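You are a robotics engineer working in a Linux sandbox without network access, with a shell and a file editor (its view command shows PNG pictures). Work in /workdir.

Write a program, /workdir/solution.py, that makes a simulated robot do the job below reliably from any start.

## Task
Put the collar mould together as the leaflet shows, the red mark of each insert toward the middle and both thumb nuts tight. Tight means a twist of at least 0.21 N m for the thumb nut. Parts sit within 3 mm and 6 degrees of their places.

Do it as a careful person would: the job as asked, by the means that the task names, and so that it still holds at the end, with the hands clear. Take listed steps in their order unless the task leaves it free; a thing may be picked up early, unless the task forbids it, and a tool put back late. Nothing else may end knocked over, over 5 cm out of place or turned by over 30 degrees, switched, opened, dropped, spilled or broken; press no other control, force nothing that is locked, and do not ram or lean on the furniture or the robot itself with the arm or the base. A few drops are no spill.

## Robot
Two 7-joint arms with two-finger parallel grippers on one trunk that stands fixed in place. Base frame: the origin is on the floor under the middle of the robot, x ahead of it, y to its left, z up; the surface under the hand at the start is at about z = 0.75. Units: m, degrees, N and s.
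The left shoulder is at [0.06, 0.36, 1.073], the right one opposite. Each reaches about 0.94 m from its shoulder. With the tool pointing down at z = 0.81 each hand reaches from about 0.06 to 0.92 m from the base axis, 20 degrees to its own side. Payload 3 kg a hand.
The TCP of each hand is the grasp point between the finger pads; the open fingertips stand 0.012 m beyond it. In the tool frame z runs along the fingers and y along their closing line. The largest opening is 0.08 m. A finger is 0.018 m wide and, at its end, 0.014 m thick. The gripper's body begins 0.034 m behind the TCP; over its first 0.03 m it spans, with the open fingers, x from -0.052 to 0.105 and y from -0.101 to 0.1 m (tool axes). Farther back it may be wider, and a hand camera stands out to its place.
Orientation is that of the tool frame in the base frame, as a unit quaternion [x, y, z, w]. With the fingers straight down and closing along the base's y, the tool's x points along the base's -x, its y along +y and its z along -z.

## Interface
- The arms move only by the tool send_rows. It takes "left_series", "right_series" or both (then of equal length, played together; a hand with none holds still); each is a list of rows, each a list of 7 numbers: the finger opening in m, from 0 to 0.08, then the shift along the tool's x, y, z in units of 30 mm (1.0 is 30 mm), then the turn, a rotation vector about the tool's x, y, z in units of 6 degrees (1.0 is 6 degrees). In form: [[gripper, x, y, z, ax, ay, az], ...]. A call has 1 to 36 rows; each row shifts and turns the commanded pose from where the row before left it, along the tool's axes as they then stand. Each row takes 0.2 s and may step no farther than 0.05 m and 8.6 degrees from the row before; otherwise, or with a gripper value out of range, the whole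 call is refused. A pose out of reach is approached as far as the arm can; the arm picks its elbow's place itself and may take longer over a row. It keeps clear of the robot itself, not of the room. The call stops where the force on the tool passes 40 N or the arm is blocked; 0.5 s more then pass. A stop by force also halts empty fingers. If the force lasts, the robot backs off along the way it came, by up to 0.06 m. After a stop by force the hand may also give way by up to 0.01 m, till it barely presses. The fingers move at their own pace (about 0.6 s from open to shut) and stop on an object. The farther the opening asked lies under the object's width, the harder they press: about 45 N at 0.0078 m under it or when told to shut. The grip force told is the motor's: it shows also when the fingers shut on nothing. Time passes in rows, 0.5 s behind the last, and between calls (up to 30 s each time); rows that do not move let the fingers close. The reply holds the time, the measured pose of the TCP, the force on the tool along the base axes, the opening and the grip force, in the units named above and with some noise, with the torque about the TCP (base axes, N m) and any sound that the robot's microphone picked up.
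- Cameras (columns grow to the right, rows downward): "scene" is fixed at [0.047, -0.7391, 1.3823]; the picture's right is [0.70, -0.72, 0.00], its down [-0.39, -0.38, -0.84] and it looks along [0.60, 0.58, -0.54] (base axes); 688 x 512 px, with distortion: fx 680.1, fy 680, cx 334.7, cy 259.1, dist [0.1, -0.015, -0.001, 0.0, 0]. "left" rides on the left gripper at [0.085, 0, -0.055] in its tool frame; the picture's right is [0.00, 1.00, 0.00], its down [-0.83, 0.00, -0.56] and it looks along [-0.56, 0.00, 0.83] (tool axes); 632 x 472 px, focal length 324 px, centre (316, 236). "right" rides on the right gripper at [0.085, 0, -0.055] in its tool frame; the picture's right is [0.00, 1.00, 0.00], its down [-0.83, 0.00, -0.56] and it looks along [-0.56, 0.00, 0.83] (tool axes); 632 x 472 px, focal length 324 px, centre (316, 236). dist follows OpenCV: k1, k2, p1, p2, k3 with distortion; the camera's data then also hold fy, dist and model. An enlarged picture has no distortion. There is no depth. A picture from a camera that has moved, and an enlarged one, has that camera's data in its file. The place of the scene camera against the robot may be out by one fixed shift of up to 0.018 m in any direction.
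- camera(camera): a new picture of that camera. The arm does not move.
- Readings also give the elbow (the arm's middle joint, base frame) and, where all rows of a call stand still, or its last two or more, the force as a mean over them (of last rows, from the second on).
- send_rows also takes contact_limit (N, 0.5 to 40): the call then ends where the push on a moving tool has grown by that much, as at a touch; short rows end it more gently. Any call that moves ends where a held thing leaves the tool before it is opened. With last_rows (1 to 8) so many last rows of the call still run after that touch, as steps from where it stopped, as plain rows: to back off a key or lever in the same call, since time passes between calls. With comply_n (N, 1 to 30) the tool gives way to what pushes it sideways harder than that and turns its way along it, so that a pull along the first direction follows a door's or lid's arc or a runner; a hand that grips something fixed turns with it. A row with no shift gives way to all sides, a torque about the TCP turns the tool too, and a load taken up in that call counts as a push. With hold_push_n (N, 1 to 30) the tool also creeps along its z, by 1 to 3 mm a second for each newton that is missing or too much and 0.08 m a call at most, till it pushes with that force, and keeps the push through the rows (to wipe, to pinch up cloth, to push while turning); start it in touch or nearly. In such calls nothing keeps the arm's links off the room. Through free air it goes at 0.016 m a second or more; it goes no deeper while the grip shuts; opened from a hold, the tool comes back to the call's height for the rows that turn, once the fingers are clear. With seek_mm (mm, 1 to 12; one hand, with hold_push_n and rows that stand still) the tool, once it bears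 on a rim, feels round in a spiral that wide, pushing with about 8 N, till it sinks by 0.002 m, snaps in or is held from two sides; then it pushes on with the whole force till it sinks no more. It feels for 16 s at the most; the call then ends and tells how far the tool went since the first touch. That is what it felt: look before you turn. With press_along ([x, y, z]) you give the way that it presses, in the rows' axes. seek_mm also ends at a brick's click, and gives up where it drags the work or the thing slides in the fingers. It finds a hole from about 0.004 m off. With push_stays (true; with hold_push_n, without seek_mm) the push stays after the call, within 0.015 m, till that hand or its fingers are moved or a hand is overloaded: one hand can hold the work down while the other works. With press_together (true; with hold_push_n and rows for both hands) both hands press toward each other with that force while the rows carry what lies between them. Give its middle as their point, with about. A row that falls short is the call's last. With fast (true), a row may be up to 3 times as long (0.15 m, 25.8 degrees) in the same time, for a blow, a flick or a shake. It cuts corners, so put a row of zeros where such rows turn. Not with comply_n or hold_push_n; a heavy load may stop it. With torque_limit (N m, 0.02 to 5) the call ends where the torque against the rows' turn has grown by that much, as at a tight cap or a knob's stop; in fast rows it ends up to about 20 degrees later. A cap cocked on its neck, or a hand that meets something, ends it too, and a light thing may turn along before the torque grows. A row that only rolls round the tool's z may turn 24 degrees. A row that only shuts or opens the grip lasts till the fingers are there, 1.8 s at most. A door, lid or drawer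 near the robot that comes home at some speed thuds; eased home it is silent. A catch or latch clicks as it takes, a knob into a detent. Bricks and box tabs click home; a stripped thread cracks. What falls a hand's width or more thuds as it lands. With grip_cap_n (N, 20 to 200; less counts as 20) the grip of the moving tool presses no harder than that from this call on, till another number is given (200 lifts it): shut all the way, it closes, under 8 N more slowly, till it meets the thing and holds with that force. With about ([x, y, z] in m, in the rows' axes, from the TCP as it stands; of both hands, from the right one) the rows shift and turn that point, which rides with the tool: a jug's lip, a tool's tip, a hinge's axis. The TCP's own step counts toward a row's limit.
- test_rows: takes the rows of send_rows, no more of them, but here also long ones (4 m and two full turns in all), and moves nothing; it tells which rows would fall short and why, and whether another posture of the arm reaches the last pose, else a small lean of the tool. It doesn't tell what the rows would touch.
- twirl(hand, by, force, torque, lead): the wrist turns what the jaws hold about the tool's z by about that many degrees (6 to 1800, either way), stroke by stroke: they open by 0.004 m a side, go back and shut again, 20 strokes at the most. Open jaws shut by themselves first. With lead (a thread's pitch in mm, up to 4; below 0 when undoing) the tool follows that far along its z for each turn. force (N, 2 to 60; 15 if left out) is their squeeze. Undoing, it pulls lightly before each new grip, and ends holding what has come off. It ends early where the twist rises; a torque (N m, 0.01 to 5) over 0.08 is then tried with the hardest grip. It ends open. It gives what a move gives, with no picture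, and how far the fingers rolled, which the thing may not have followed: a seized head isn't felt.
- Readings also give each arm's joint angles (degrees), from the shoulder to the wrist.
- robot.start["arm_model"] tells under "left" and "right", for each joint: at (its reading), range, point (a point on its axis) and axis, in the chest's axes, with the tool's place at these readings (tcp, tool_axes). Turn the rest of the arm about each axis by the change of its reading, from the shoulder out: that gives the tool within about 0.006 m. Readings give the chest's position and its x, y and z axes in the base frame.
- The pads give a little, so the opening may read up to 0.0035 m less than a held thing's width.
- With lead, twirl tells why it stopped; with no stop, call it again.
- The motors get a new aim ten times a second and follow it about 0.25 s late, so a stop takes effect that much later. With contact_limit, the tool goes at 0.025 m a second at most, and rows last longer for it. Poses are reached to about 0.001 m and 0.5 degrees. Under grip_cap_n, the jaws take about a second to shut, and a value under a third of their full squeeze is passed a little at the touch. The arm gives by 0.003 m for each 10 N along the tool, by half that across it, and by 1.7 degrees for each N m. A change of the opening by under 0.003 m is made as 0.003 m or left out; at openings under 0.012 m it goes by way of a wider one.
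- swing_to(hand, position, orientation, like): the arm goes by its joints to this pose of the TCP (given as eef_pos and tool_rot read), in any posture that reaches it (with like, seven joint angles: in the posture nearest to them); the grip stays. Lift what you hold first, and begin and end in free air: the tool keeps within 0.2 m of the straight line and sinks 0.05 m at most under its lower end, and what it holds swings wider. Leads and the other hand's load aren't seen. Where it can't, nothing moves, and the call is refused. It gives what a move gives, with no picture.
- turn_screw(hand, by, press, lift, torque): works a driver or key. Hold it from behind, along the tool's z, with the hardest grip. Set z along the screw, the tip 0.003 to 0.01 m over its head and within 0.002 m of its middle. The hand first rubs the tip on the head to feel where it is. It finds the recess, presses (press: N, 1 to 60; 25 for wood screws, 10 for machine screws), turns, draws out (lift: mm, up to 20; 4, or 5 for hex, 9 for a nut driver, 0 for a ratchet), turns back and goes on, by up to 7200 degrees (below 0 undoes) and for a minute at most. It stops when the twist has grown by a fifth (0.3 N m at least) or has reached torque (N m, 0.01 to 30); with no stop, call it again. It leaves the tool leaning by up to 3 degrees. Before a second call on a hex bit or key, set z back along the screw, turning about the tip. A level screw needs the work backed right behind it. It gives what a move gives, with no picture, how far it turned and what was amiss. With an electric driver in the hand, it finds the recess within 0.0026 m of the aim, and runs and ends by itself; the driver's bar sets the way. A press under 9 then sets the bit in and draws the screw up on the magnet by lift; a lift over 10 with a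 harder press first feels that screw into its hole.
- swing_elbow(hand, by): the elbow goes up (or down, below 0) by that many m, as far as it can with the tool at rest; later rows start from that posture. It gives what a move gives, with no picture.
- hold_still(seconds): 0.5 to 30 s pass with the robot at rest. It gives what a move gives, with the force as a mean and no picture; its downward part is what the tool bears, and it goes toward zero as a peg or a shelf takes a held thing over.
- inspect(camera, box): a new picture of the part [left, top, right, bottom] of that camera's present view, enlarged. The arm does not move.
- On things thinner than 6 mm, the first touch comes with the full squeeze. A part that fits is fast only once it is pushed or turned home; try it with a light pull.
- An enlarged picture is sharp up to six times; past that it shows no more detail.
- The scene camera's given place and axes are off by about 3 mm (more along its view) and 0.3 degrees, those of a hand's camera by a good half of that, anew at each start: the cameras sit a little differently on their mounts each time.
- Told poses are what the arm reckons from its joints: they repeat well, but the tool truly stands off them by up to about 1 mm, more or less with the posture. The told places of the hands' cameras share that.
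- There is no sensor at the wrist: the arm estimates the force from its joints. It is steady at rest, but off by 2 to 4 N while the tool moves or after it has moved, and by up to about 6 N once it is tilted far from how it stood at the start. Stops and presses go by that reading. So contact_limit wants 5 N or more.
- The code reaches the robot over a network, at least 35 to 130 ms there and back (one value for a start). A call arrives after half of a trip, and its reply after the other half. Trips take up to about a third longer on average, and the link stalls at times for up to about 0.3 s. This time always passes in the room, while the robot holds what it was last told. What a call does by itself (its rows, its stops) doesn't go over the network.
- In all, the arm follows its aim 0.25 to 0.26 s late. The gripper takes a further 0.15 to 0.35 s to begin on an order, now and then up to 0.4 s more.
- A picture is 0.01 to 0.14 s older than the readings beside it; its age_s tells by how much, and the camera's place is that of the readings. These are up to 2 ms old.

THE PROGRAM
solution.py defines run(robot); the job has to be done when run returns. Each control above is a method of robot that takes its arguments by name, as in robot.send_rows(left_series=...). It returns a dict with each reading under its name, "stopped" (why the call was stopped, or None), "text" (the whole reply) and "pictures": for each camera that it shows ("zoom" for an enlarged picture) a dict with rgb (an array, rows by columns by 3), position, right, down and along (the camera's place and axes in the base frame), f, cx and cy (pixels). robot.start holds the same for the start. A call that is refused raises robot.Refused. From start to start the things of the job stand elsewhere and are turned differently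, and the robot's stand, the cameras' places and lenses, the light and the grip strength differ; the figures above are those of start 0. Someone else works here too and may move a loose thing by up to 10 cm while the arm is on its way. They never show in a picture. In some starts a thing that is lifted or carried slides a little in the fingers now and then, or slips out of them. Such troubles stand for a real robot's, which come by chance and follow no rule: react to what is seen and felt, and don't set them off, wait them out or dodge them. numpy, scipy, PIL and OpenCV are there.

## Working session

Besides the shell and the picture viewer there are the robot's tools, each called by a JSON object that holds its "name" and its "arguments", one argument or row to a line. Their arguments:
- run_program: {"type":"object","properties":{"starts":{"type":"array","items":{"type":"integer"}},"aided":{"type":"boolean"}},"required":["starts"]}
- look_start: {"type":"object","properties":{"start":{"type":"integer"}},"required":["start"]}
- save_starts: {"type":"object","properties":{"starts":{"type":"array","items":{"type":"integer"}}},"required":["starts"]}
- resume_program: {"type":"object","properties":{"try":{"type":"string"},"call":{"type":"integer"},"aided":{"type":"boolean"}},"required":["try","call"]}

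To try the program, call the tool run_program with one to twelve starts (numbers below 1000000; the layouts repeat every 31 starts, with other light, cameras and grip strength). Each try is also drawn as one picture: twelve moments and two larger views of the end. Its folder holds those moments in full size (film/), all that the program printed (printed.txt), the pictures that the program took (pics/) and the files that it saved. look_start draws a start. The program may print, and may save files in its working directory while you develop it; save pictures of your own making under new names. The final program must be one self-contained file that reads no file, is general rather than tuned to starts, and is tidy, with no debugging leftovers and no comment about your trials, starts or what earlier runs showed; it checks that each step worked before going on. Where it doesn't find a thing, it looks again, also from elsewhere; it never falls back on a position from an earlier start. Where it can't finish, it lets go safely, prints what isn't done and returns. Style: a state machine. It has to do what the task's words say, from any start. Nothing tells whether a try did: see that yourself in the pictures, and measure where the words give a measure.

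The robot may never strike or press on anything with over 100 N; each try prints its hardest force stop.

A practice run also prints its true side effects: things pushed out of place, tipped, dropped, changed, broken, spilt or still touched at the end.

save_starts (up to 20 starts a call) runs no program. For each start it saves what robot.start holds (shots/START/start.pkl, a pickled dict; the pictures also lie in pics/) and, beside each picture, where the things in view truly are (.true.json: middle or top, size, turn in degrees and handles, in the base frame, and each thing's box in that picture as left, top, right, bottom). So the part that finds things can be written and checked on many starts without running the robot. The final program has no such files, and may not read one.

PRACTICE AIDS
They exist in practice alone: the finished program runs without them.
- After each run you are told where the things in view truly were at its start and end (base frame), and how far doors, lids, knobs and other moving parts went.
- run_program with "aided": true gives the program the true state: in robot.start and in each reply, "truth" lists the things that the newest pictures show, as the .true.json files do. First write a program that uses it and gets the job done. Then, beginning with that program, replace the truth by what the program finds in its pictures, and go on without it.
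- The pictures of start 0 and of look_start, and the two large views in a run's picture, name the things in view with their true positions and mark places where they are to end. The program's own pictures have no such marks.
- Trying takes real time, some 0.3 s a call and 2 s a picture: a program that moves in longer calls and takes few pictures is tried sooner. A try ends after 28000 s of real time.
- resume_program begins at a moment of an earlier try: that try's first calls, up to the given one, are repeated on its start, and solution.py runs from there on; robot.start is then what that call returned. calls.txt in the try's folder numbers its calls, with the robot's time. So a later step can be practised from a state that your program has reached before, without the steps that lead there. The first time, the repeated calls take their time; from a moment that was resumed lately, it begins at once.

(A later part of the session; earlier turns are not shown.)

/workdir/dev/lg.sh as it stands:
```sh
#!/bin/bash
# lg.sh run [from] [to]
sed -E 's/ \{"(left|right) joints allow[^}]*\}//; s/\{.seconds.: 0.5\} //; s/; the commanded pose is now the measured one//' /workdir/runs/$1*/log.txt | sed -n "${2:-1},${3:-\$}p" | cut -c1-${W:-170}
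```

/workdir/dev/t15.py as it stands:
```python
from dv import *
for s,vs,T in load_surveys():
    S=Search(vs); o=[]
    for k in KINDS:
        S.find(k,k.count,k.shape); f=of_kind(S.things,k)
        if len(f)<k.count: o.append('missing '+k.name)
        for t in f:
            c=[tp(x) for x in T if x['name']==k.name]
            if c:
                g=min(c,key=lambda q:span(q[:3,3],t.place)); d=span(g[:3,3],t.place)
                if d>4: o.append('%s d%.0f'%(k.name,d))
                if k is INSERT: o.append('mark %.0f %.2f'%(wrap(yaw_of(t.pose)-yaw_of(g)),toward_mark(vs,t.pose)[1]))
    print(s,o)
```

View /workdir/start0/pics/000_scene.png

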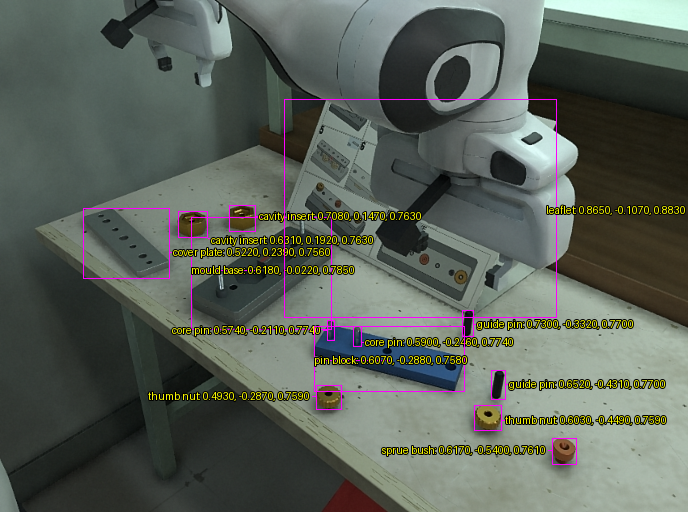

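```bash
cd /workdir && grep -n "^SCREW\|PRINT" runs/022_start7/log.txt | head -30; n=$(grep -n "^SCREW" runs/022_start0/log.txt | head -1 | cut -d: -f1); W=200 dev/lg.sh 022_start0 $((n-22)) $((n+40))
```

```text
47:PRINT cavity insert in place
56:PRINT approach: the cavity insert is not where it was
105:PRINT cavity insert in place
142:PRINT core pin in place
180:PRINT core pin in place
213:PRINT guide pin in place
248:PRINT guide pin in place
285:PRINT cover plate in place
319:PRINT sprue bush in place
352:PRINT thumb nut in place
354:SCREW t=269 call 247
388:PRINT thumb nut tight
437:PRINT carry: the left hand did not get through: stopped in row 1 (left hand): the force on the tool passed its limit at 40 N (the readings are from after the stop); the commanded pose is now the measured one
440:PRINT recover: the left hand did not get through: stopped in row 1 (left hand): the held thing left the tool; the commanded pose is now the measured one
470:PRINT carry: the left hand did not get through: stopped in row 1 (left hand): the held thing left the tool; the commanded pose is now the measured one
500:PRINT carry: the left hand did not get through: stopped in row 1 (left hand): the held thing left the tool; the commanded pose is now the measured one
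530:PRINT carry: the left hand did not get through: stopped in row 1 (left hand): the force on the tool passed its limit at 40 N (the readings are from after the stop); the commanded pose is now the measured one
533:PRINT recover: the left hand did not get through: stopped in row 1 (left hand): the held thing left the tool; the commanded pose is now the measured one
563:PRINT carry: the left hand did not get through: stopped in row 1 (left hand): the force on the tool passed its limit at 40 N (the readings are from after the stop); the commanded pose is now the measured one
566:PRINT recover: the left hand did not get through: stopped in row 1 (left hand): the held thing left the tool; the commanded pose is now the measured one
596:PRINT carry: the left hand did not get through: stopped in row 1 (left hand): the held thing left the tool; the commanded pose is now the measured one
626:PRINT carry: the left hand did not get through: stopped in row 1 (left hand): the held thing left the tool; the commanded pose is now the measured one
629:PRINT not done: thumb nut, tightening a nut
  #207 219.4 r send_1  (493.1 -287.4 18.8 y60.1 t0.0) o29.6 F[ 0 -1  2] T-0.31 el[ 250 -319  586]  
CARRY t=219 call 207
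  #208 220.8 r send_4  (492.9 -287.1 99.4 y60.1 t0.1) o29.6 F[ 1  1 -1] T-0.48 el[ 180 -335  626]  
  #209 222.5 r send_6  (523.0 -36.1 100.4 y68.8 t0.3) o29.6 F[ 0 -2  1] T-0.29 el[ 223 -249  583]  
AIM t=222 call 209
  #210 223.6 r hold_0 (522.6 -35.8 99.9 y68.8 t0.3) o29.6 F[0 0 0] T-0.28 el[ 224 -249  583]  
    fit v[59, 60] n128 (522.6 -36.1 80.8 y8.8 t0.3) moved [-0.1 -0.3 -0.3] share 0.86
    fit v[59] n2138 (618.9 -22.2 0.6 y8.9 t0.0) moved [-0.  -0.7  0.6] share 0.59
  hold [ 0.3 -0.  19.1] axis [ 0. -0.] target (521.8 -37.5 63.6 y8.9 t0.0) tool (521.8 -37.2 82.7 y68.9 t0.0)
LOWER t=224 call 212
  #213 224.8 r send_1  (522.4 -37.5 99.3 y68.8 t0.5) o29.6 F[ 0 -1  0] T-0.33 el[ 224 -250  583]  
  #214 225.5 r send_1  (521.5 -36.4 93.9 y68.8 t0.3) o29.6 F[ 0 -1  1] T-0.25 el[ 226 -248  581]  
  #215 226.9 r send_4 {'contact_limit': 8} (521.2 -36.9 80.4 y69.2 t0.3) o29.6 F[-2  0  3] T-0.27 el[ 233 -245  575]  
RELEASE t=227 call 215
  #216 228.4 r send_1  (521.2 -36.9 80.4 y69.2 t0.3) o42.5 F[0 0 0] T-0.27 el[ 233 -245  575]  
  #217 230.0 r send_5  (521.6 -37.9 124.4 y69.2 t0.3) o42.5 F[0 1 0] T-0.51 el[ 212 -259  594]  
CHECK t=230 call 217
  #218 231.0 r hold_0 (521.5 -37.9 124.0 y69.2 t0.3) o42.5 F[0 1 0] T-0.53 el[ 212 -259  594]  
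    fit v[61] n2138 (618.7 -21.9 0.4 y9.1 t0.0) moved [-0.2 -0.4  0.4] share 0.55
    fit v[61, 62] n128 (521.3 -37.3 61.4 y9.1 t1.2) moved [-0.4  0.1 -2.1] share 0.80
PRINT thumb nut in place
CHOOSE t=231 call 220
SCREW t=231 call 220
  #221 235.5 r send_17  (521.7 -37.4 117.1 y-149.9 t0.2) o37.7 F[0 0 1] T-0.21 el[ 241 -294  587]  
  #222 236.3 r swing0 {'by': 0.2} (521.6 -37.3 117.0 y-150.2 t0.1) o37.7 F[0 0 0] T-0.27 el[ 241 -294  586]  
  #223 237.4 r hold_0 (521.6 -37.4 117.1 y-150.2 t0.1) o37.7 F[0 0 0] T-0.26 el[ 241 -294  586]  
    fit v[63] n2266 (619.3 -22.0 0.4 y8.3 t0.0) moved [-0.   0.6  0.4] share 0.69
  #225 238.7 r send_2  (522.2 -37.5 98.2 y-150.2 t0.1) o37.7 F[0 0 1] T-0.25 el[ 252 -291  578]  
  #226 240.1 r send_4 {'contact_limit': 9} (521.1 -35.2 82.8 y-149.6 t0.2) o37.7 F[1 1 2] T-0.48 el[ 261 -288  570]  
  #227 241.2 r send_1  (522.2 -36.2 83.1 y-149.6 t0.2) o30.0 F[ 2 -1  2] T-0.40 el[ 261 -288  570]  
  #228 246.7 r send_11 {'hold_push_n': 4, 'torque_limit': 0.35} (520.8 -35.9 82.3 y-49.5 t0.2) o30.0 F[-2 -4  4] T-0.20 el[ 201 -201  571]  
  #229 251.2 r send_13  (522.5 -35.7 81.6 y-150.2 t0.3) o30.0 F[ 2 -3  0] T-0.15 el[ 270 -300  566]  
  #230 254.2 r send_12 {'torque_limit': 0.35} (520.6 -35.3 81.1 y-50.4 t0.1) o30.0 F[-4 -2  5] T-0.56 el[ 202 -202  571]  
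  #231 258.8 r send_13  (522.4 -35.7 80.7 y-150.1 t0.3) o30.0 F[ 1 -2  1] T-0.55 el[ 272 -302  565]  
  #232 262.9 r send_12 {'torque_limit': 0.35} (520.1 -36.2 80.1 y6.8 t0.5) o30.0 F[ 2 -1  1] T-0.27 el[ 218 -223  574] stopped in row 11 (right hand): the torque grew by the amount asked 
  #233 266.9 r send_11  (520.5 -36.5 79.9 y-150.1 t0.3) o29.6 F[ 0 -2  1] T-0.26 el[ 271 -301  565]  
  #234 268.2 r send_4  (520.9 -35.6 79.4 y119.6 t0.2) o29.6 F[1 1 0] T-0.39 el[ 246 -263  573]  
  #235 271.4 r send_6  (520.8 -36.5 80.0 y-150.0 t0.2) o30.0 F[ 1 -3  1] T-0.31 el[ 271 -302  565]  
  #236 276.8 r twirl0 {'by': 40, 'force': 45, 'torque': 0.27} (520.9 -36.5 79.9 y170.2 t0.5) o45.9 F[ 0 -1  0] T-0.31 el[ 266 -293  568]  {'fingers rolled': 40.0, 'strokes': 1}
  #237 279.2 r send_4  (521.0 -36.3 80.3 y-150.1 t0.3) o30.0 F[ 0 -1  0] T-0.24 el[ 277 -310  562]  
  #238 282.1 r send_12 {'torque_limit': 0.35} (521.7 -36.7 79.2 y-50.6 t0.2) o30.0 F[2 2 1] T-0.31 el[ 210 -211  572]  
  #239 286.5 r send_13  (520.9 -36.6 79.0 y-149.7 t0.4) o29.6 F[0 0 0] T-0.25 el[ 279 -312  561]  
  #240 289.4 r send_12 {'torque_limit': 0.35} (521.9 -36.5 78.2 y-50.3 t0.4) o29.6 F[3 2 0] T-0.37 el[ 212 -213  572]  
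  #241 293.8 r send_13  (520.7 -36.4 77.5 y-149.5 t0.4) o30.0 F[-1  0  0] T-0.25 el[ 280 -314  560]  
  #242 296.8 r send_12 {'torque_limit': 0.35} (521.5 -36.5 76.7 y-50.2 t0.0) o30.0 F[3 2 1] T-0.32 el[ 210 -209  571]  
  #243 300.9 r send_13  (520.5 -36.5 76.5 y-149.4 t0.5) o30.0 F[0 0 1] T-0.23 el[ 280 -313  560]  
  #244 303.9 r send_12 {'torque_limit': 0.35} (521.9 -36.9 75.7 y-49.7 t0.0) o30.0 F[2 1 1] T-0.24 el[ 212 -211  571]  
  #245 308.0 r send_13  (520.8 -36.5 75.8 y-149.7 t0.5) o30.0 F[-1 -1  1] T-0.37 el[ 280 -312  559]  
  #246 311.8 r send_12 {'torque_limit': 0.35} (521.7 -36.8 75.1 y-50.3 t0.4) o30.0 F[3 1 3] T-0.24 el[ 212 -210  570]  
  #247 316.2 r send_13  (520.9 -36.5 74.2 y-149.4 t0.3) o30.0 F[ 0 -1  0] T-0.14 el[ 282 -314  558]  
  #248 317.6 r send_12 {'torque_limit': 0.35} (520.6 -36.3 73.5 y160.7 t0.5) o30.0 F[0 3 1] T-0.40 el[ 270 -293  564] stopped in row 5 (right hand): the torque grew by the amount asked 
  #249 320.1 r send_5  (520.8 -36.5 74.1 y-149.8 t0.3) o30.0 F[ 1 -3  0] T-0.20 el[ 284 -317  557]  
  #250 321.5 r send_4  (520.8 -35.6 73.8 y120.8 t0.7) o30.0 F[2 0 0] T0.11 el[ 261 -279  568]  
  #251 324.4 r send_6  (521.0 -36.5 73.8 y-150.5 t0.9) o30.0 F[ 0 -1  1] T-0.32 el[ 284 -317  556]  
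  #252 336.4 r twirl0 {'by': 40, 'force': 45, 'torque': 0.27} (521.1 -36.4 73.9 y-150.7 t0.4) o45.9 F[ 0 -1  0] T-0.25 el[ 284 -316  557] the twist at the wrist rose to the torque asked for {'fingers 
  #253 337.6 r send_1  (521.1 -36.4 73.9 y-150.7 t0.4) o42.9 F[ 0 -1  0] T-0.24 el[ 284 -316  557]  
  #254 339.2 r send_5  (520.5 -36.5 119.0 y-150.7 t0.4) o42.9 F[0 0 0] T-0.40 el[ 259 -322  579]  
  #255 340.2 r hold_0 (520.5 -36.3 118.9 y-150.7 t0.4) o42.9 F[0 0 1] T-0.37 el[ 259 -322  579]  
    fit v[64] n2138 (618.7 -21.9 -0.5 y8.9 t0.0) moved [ 0.   0.2 -0.5] share 0.76
    fit v[64, 65] n128 (521.3 -36.3 53.4 y8.9 t0.8) moved [-0.2  0.7 -0.1] share 0.84
PRINT thumb nut tight
CHOOSE t=340 call 257
  #258 test {'every row is in reach': ''}
```

```bash
cd /workdir && ls dev runs | head -120; cat dev/x5.py 2>/dev/null | head -60
```

```text
dev:
dv.py
e1.py
e2.py
e3.py
e4.py
e5.py
e6.py
e7.py
exp.sh
g1.py
geo.py
lg.sh
lib0.py
lib1.py
mont.py
o1.txt
o2.txt
plot.py
sheet.py
sheet_left0.png
sheet_left1.png
sheet_left2.png
sheet_left3.png
sheet_right0.png
sheet_right1.png
sheet_right2.png
sheet_right3.png
sheet_scene0.png
sheet_scene1.png
sheet_scene2.png
sheet_scene3.png
sv.pkl
t1.py
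t10.py
t11.py
t12.py
t13.py
t14.py
t15.py
t2.py
t20.py
t21.py
t3.py
t30.py
t31.py
t32.py
t33.py
t4.py
t5.py
t6.py
t7.py
t8.py
t9.py
table.pkl
top.py
truth.py
v.png
v1.png
v2.png
v3.png
x1.py
x2.py
x3.py
x4.py
x5.py
x6.py
x7.py
z_dev.py

runs:
003_start1
004_start2
005_start26
006_start0
007_start0
008_start0
009_start31
009_start32
009_start33
009_start34
009_start35
009_start36
009_start37
009_start38
009_start39
009_start40
009_start41
009_start42
010_start0
011_start0
012_start0
013_start0
014_start0
014_start1
014_start3
014_start8
015_start8
016_start0
017_start0
018_start0
018_start3
018_start4
018_start8
019_start0
020_start8
021_start3
022_start0
022_start14
022_start7
022_start8
023_start14
024_start14
025_start14
026_start12
026_start14
026_start3
026_start5
027_start2
027_start20

def _run(robot):
    _print(robot.start['right_grasp_force'],robot.start['left_grasp_force'],robot.start['right_opening'],robot.start['left_opening'])
    s='right' if robot.start['right_grasp_force']>robot.start['left_grasp_force'] else 'left'; robot.side=s
    _print([robot.send_rows(**{s+'_series':[[0,0,0,0,0,0,0]]*3},**k)[s+'_grasp_force'] for k in ({},{'grip_cap_n':200},{})])
```

```bash
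cd /workdir && for r in 023 024 025; do echo == $r; cat runs/${r}_start14/printed.txt | cut -c1-220 | head -40; done; cat dev/x4.py; W=200 dev/lg.sh 022_start7 390 440
```

```text
== 023
24.4 209.54541966894493
{'by': 40, 'force': 15, 'torque': 0.25, 'lead': 1.5} 6s None 40.0 (550.0 -20.2 71.9 y169.4 t0.0)
{'by': 40, 'force': 15, 'torque': 0.25, 'lead': 1.5} 14s None 40.0 (549.5 -20.2 71.6 y170.9 t0.2)
{'by': 40, 'force': 45, 'torque': 0.25, 'lead': 1.5} 6s None 40.0 (549.8 -20.2 72.1 y169.6 t0.3)
{'by': 40, 'force': 15, 'torque': 0.3, 'lead': 1.5} 12s the twist at the wrist rose to the torque asked for 2.0 (550.4 -20.0 71.9 y-163.3 t0.2)
{'by': 40, 'force': 15, 'torque': 0.35, 'lead': 1.5} 15s None 40.0 (550.1 -20.7 71.8 y157.4 t0.1)
{'by': 40, 'force': 15, 'torque': 0.45, 'lead': 1.5} 7s None 40.0 (550.3 -20.7 71.4 y169.4 t0.1)
{'by': 40, 'force': 15, 'torque': 0.22, 'lead': 1.5} 12s the twist at the wrist rose to the torque asked for 2.0 (550.4 -20.4 71.8 y-163.6 t0.2)
t=566
== 024
[23.8, 23.9, 24.4]
37 0.05 ['S4(0.07)', 'S36(0.04)', 'S4(0.05)'] 0.2
37 0.1 ['-40(-0.12)', 'S5(0.14)', 'S27(0.09)'] 0.1
37 0.15 ['-40(0.04)', '-40(-0.02)', '-40(-0.09)'] 0.0
37 0.2 ['-40(-0.06)', '-40(-0.08)', '-40(0.12)'] 0.2
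37 0.25 ['-40(-0.16)', '-40(0.05)', '-40(0.00)'] 0.2
37 0.3 ['-40(0.04)', '-40(0.06)', '-40(0.18)'] 0.0
0 0.2 ['-39(0.03)', 'S38(-0.02)', 'S7(-0.37)'] 24.0
0 0.25 ['S11(-0.07)', 'S2(-0.11)', 'S2(-0.19)'] 23.5
0 0.3 ['S2(0.00)', 'S13(0.15)', 'S4(0.05)'] 24.4
0 0.35 ['S14(-0.34)', '-39(0.44)', 'S15(-0.01)'] 24.1
0 0.4 ['-39(0.40)', 'S13(-0.03)', 'S15(0.25)'] 24.1
0 0.45 ['-39(0.19)', 'S39(0.10)', '-39(0.05)'] 23.9
0 0.5 ['-40(0.38)', '-40(0.14)', '-40(0.23)'] 23.6
t=691
== 025
0.1 24.2 0.0802 0.0441
[23.7, 23.6, 23.9]
t=42

def _run(robot):
    h=Hand(robot,'right'); h.grip=0; robot.side='right'; yaw=h.wound(h.pose)
    _print([robot.hold_still(seconds=.5)['right_grasp_force'] for _ in range(3)])
    def regrip(g):
        h.grip=37; rows=[h.row()]+h.roll(h.wound(h.pose)-yaw); h.grip=g; h.send(rows+[h.row()]*2)
    for g in (37,0):
        out=[]
        for lim in ((.05,.1,.15,.2,.25,.3) if g else (.2,.25,.3,.35,.4,.45,.5)):
            o=[]
            for k in range(3):
                regrip(g); t0=robot.hold_still(seconds=.5)['right_torque'][2]
                r=robot.send_rows(right_series=[h.row(rotation=(0,0,4))]*10,torque_limit=lim); s=h.read(r)
                o.append('%s%.0f(%.2f)'%('S' if s else '-',yaw-h.wound(h.pose),r['right_torque'][2]-t0))
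            _print(g,lim,o,r['right_grasp_force'])
    h.set_grip(45)
  #281 test {'every row is in reach': ''}
  #282 test {'every row is in reach': ''}
  leg thumb nut right cost 0.3 grasp (717.7 -329.1 19.0 y60.0 t0.0) goal (641.1 144.6 63.0 y9.9 t0.0) seat
APPROACH t=367 call 282
  #283 371.5 r send_17  (718.2 -329.0 95.6 y60.0 t0.2) o43.0 F[-1  1  3] T-0.03 el[ 310 -327  530]  {'stops so far': '1, the hardest at 40 N'}
  #284 372.5 r send_2  (717.9 -329.6 63.9 y60.3 t0.3) o43.0 F[0 1 3] T0.06 el[ 322 -326  515]  {'stops so far': '1, the hardest at 40 N'}
  #285 373.5 r hold_0 (717.8 -329.5 63.9 y60.3 t0.3) o43.0 F[0 1 3] T0.06 el[ 322 -326  515]  {'stops so far': '1, the hardest at 40 N'}
    fit v[72, 73] n128 (716.5 -329.0 -0.2 y-0.0 t0.0) moved [ 0.2  0.1 -0.2] share 0.82
GRASP t=374 call 287
  #288 374.8 r send_3  (717.0 -329.0 35.7 y60.1 t0.3) o43.0 F[0 0 2] T0.02 el[ 333 -326  500]  {'stops so far': '1, the hardest at 40 N'}
  #289 376.2 r send_4 {'contact_limit': 9} (715.6 -328.5 18.5 y59.7 t0.4) o43.0 F[0 0 3] T-0.02 el[ 337 -321  491]  {'stops so far': '1, the hardest at 40 N'}
  #290 377.8 r send_1  (716.1 -329.3 18.4 y59.7 t0.4) o29.9 F[0 1 2] T0.00 el[ 338 -321  491]  {'stops so far': '1, the hardest at 40 N'}
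CARRY t=378 call 290
  #291 379.4 r send_4  (716.2 -328.4 102.6 y59.7 t0.4) o29.9 F[ 0  0 -1] T0.03 el[ 306 -325  535]  {'stops so far': '1, the hardest at 40 N'}
  #292 382.2 r send_11  (640.0 144.9 101.4 y70.2 t0.2) o29.9 F[ 0 -1  0] T0.09 el[ 292 -157  432]  {'stops so far': '1, the hardest at 40 N'}
  #293 383.0 r send_1  (641.4 144.2 100.5 y69.6 t0.3) o29.9 F[-2  0  0] T0.12 el[ 292 -156  430]  {'stops so far': '1, the hardest at 40 N'}
AIM t=383 call 293
  #294 384.0 r hold_0 (641.4 144.2 100.1 y69.6 t0.2) o29.9 F[-2  0  0] T0.13 el[ 292 -156  430]  {'stops so far': '1, the hardest at 40 N'}
    fit v[74, 75] n128 (641.5 144.4 81.0 y9.6 t0.8) moved [ 0.1  0.2 -0.3] share 0.85
    fit v[74] n2266 (658.4 47.0 -0.1 y100.2 t0.0) moved [ 0.3 -0.1 -0.1] share 0.78
  hold [-0.3  0.  19.1] axis [-0.6 -0. ] target (641.0 143.8 62.9 y10.2 t0.0) tool (640.8 143.3 81.9 y70.2 t0.6)
LOWER t=384 call 296
  #297 385.2 r send_1  (640.7 143.7 99.0 y70.0 t0.3) o29.9 F[-1  1  1] T0.13 el[ 292 -158  431]  {'stops so far': '1, the hardest at 40 N'}
  #298 385.9 r send_1  (641.1 142.6 92.8 y70.6 t0.9) o29.9 F[0 1 2] T0.11 el[ 293 -159  431]  {'stops so far': '1, the hardest at 40 N'}
  #299 387.8 r send_4 {'contact_limit': 8} (640.1 143.0 80.3 y70.2 t0.5) o29.9 F[0 2 3] T0.08 el[ 294 -156  425] stopped in row 4 (right hand): the force on the tool changed by as much as was asked; t
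RELEASE t=388 call 299
  #300 388.9 r send_1  (641.2 143.6 80.2 y70.2 t0.5) o43.0 F[-1  1  3] T0.07 el[ 295 -156  423]  {'stops so far': '1, the hardest at 40 N'}
  #301 390.4 r send_5  (640.4 142.9 125.5 y70.2 t0.7) o43.0 F[-1  0  0] T-0.13 el[ 288 -162  447]  {'stops so far': '1, the hardest at 40 N'}
CHECK t=390 call 301
  #302 391.5 r hold_0 (640.4 143.1 125.2 y70.2 t0.7) o43.0 F[-1  0 -1] T-0.13 el[ 288 -162  447]  {'stops so far': '1, the hardest at 40 N'}
    fit v[76] n2266 (658.3 46.8 -0.0 y100.0 t0.0) moved [-0.1 -0.2 -0. ] share 0.77
    fit v[76, 77] n128 (640.6 143.7 60.6 y100.0 t0.7) moved [-0.6  0.1 -2.4] share 0.83
CHOOSE t=392 call 304
  #305 395.1 r send_12  (498.8 -259.7 429.0 y-0.3 t0.2) o43.0 F[0 0 0] T0.01 el[  37 -398  647]  {'stops so far': '1, the hardest at 40 N'}
  #306 test {'every row is in reach': ''}
  #307 test {'every row is in reach': ''}
  leg thumb nut left cost 0.0 grasp (640.6 143.9 79.6 y-65.0 t0.7) goal (641.2 143.6 63.0 y100.0 t0.0) seat
APPROACH t=395 call 307
  #308 397.3 l send_8  (640.0 144.5 125.5 y-65.0 t0.3) o42.8 F[0 0 0] T-0.01 el[267 296 567]  {'stops so far': '1, the hardest at 40 N'}
  #309 398.4 l hold_0 (639.9 144.7 125.4 y-64.9 t0.4) o42.8 F[ 0  0 -1] T0.00 el[267 296 568]  {'stops so far': '1, the hardest at 40 N'}
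    fit v[78, 79] n128 (640.7 144.4 60.5 y100.0 t0.7) moved [-0.6  0.6 -0.1] share 0.80
GRASP t=398 call 311
  #312 399.7 l send_3  (640.7 144.7 96.6 y-64.8 t0.8) o42.8 F[0 0 0] T0.16 el[280 293 555]  {'stops so far': '1, the hardest at 40 N'}
  #313 401.0 l send_4 {'contact_limit': 9} (640.8 144.6 78.8 y-65.4 t0.8) o42.8 F[-1  0 -1] T0.14 el[288 291 547]  {'stops so far': '1, the hardest at 40 N'}
  #314 402.2 l send_1  (640.9 144.6 78.5 y-65.4 t0.8) o29.9 F[ 0  0 -1] T0.16 el[288 291 547]  {'stops so far': '1, the hardest at 40 N'}
CARRY t=402 call 314
  #315 403.2 l send_1  (639.3 145.4 89.7 y-65.4 t0.7) o29.7 F[ 0  0 -4] T-0.10 el[282 293 553] stopped in row 1 (left hand): the force on the tool passed its limit at 40 N (the readings are from after
PRINT carry: the left hand did not get through: stopped in row 1 (left hand): the force on the tool passed its limit at 40 N (the readings are from after the stop)
RECOVER t=403 call 315
  #316 404.2 l send_1  (639.4 145.8 100.2 y-65.3 t0.7) o0.0 F[ 0 -1  0] T0.13 el[278 295 557] stopped in row 1 (left hand): the held thing left the tool {'stops so far': '2, the hardest at 40 N'}
PRINT recover: the left hand did not get through: stopped in row 1 (left hand): the held thing left the tool
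```

```bash
cd /workdir && cat dev/x7.py dev/exp.sh; ls runs | tail -8; ls shots | wc -l; cat dev/truth.py; (cd dev && time python t15.py)
```

```text
def _run(robot):
    job = Job(robot); job.survey()
    rng = np.random.default_rng(int(abs(job.base.place[0]) * 10))
    h = job.hands['right']; pl = job.planner()
    probe = Thing(PLATE, at(520, -250), PLATE.shape)
    spot = pl.spots(Thing(INSERT, at(520, -250), INSERT.shape), Relief(job.things), np.array([520, -250, 0.]), None)
    for q in (0, 20, -30, -50, -60):
        best = None
        for sp in spot[::8][:40]:
            tools = np.array([tool_at(sp[:3, 3] + UP * 15, y, q) for y in range(0, 360, 15)])
            c = strain('right', tools) + Relief(job.things).crowding(tools, 24)
            if best is None or c.min() < best[0]: best = c.min(), tools[c.argmin()]
        _log('TOUCH', q, best[0], _p(best[1]))
        if not np.isfinite(best[0]): continue
        try:
            job.take_turn('right'); h.grip = 24.; h.travel(at(z=40) @ best[1], Relief(job.things)); h.move(at(z=6) @ best[1], step=12)
            h.send(h.rows([at(z=-10) @ best[1]], 1.5), contact_limit=7); h.look()
            h.move(at(z=40) @ best[1], step=12)
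        except Trouble as e: print(e)
    todo = [t for k in (BUSH, NUT, CORE_PIN) for t in of_kind(job.things, k)]
    for n, thing in enumerate(todo):
        try:
            pl = job.planner()
            legs = pl.legs(thing.kind, thing.pose, thing.pose, pl.without(thing), False)
            if not legs or legs[0].cost > 3: continue
            job.leg = legs[0]; job.leg.thing = thing; job.take_turn(job.leg.side)
            if job.approach() != job.grasp: continue
            job.grasp(); h = job.hand
            h.move(at(z=58) @ h.pose, step=25)
            p = h.pose[:3, 3]
            if thing.kind is not CORE_PIN:
                h.move(at(z=50) @ h.pose); h.move(tool_at(h.pose[:3, 3] - UP * 35, yaw_of(h.pose), rng.uniform(30, 60)))
            else: h.move(at(*rng.uniform(-3, 3, 2)) @ tool_at(h.pose[:3, 3], yaw_of(h.pose), rng.uniform(0, 8)))
            h.grip = 70.; h.send([h.row((0, 0, -8), (0, 0, 0))] + [h.row((0, 12, -4))] * 2)
            job.hold = None; job.things.remove(thing)
        except (Trouble, robot.Refused) as e:
            print('skip', e); job.hand.set_grip(70.)
    _T['state'] = 'high'
    x = min(job.base.place[0] - 40, 720)
    for ys in ((160, -160), (290, -340)):
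        for (side, h), y in zip(job.hands.items(), ys):
            h.grip = 80.; h.travel(tool_at([max(x, 430), y, 325], 0, -8), Relief(job.things)); h.look()
    _T['state'] = 'close'
    seen = {}
    for s in _SH[-4:]:
        for t in s[5]: seen[t['name'], round(t['centre'][0], 2), round(t['centre'][1], 2)] = t
    for t in seen.values():
        _log('TRUTH', t)
        if any(w in t['name'] for w in ('pin', 'nut', 'bush', 'insert')) and 'block' not in t['name']:
            c = np.array(t['centre']) * 1000 - TABLE_ORIGIN
            if c[2] < -5 or any(span(c, o.place) < 5 for o in job.things): continue
            side = 'left' if c[1] > 0 else 'right'; h = job.hands[side]
            try:
                job.take_turn(side); h.grip = 60.
                h.travel(tool_at([c[0] - 10, c[1], c[2] + 85], 0, 0), Relief(job.things)); h.look_closely(c, 45)
            except (Trouble, robot.Refused) as e: print('skip', e)
#!/bin/bash
cd /workdir; cat src/[a-z]_*.py dev/z_dev.py "$1" > solution.py; python -m py_compile solution.py
026_start12
026_start14
026_start3
026_start5
027_start2
027_start20
027_start27
027_start9
31
import json,numpy as np
def truth(s):
    th={}
    for c in ['scene','left','right']:
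        for t in json.load(open(f'/workdir/shots/{s}/pics/000_{c}.true.json'))['things']:
            th[(t['name'],tuple(t['centre']))]=t
    return list(th.values())
31 ['mark -1 0.54', 'mark -1 0.74']
32 ['mark 1 0.52', 'mark -1 0.58', 'core pin d5']
33 ['mark 2 0.34', 'mark 0 0.41']
34 ['mark 0 0.58', 'mark -0 0.61']
35 ['mark -1 0.47', 'mark -1 0.29']
36 ['leaflet d4', 'mark 1 0.74', 'mark -1 0.57']
37 ['mark -1 0.63', 'mark 1 0.62']
38 ['mark 0 0.77', 'mark 0 0.67']
39 ['mark -0 0.62', 'mark -1 0.49']
40 ['mark 1 0.66', 'mark 3 0.68']
41 ['mark 0 0.59', 'mark -2 0.51']
42 ['mark -3 0.65', 'mark -0 0.56']
real	1m21.731s
user	1m20.934s
sys	0m1.612s
```

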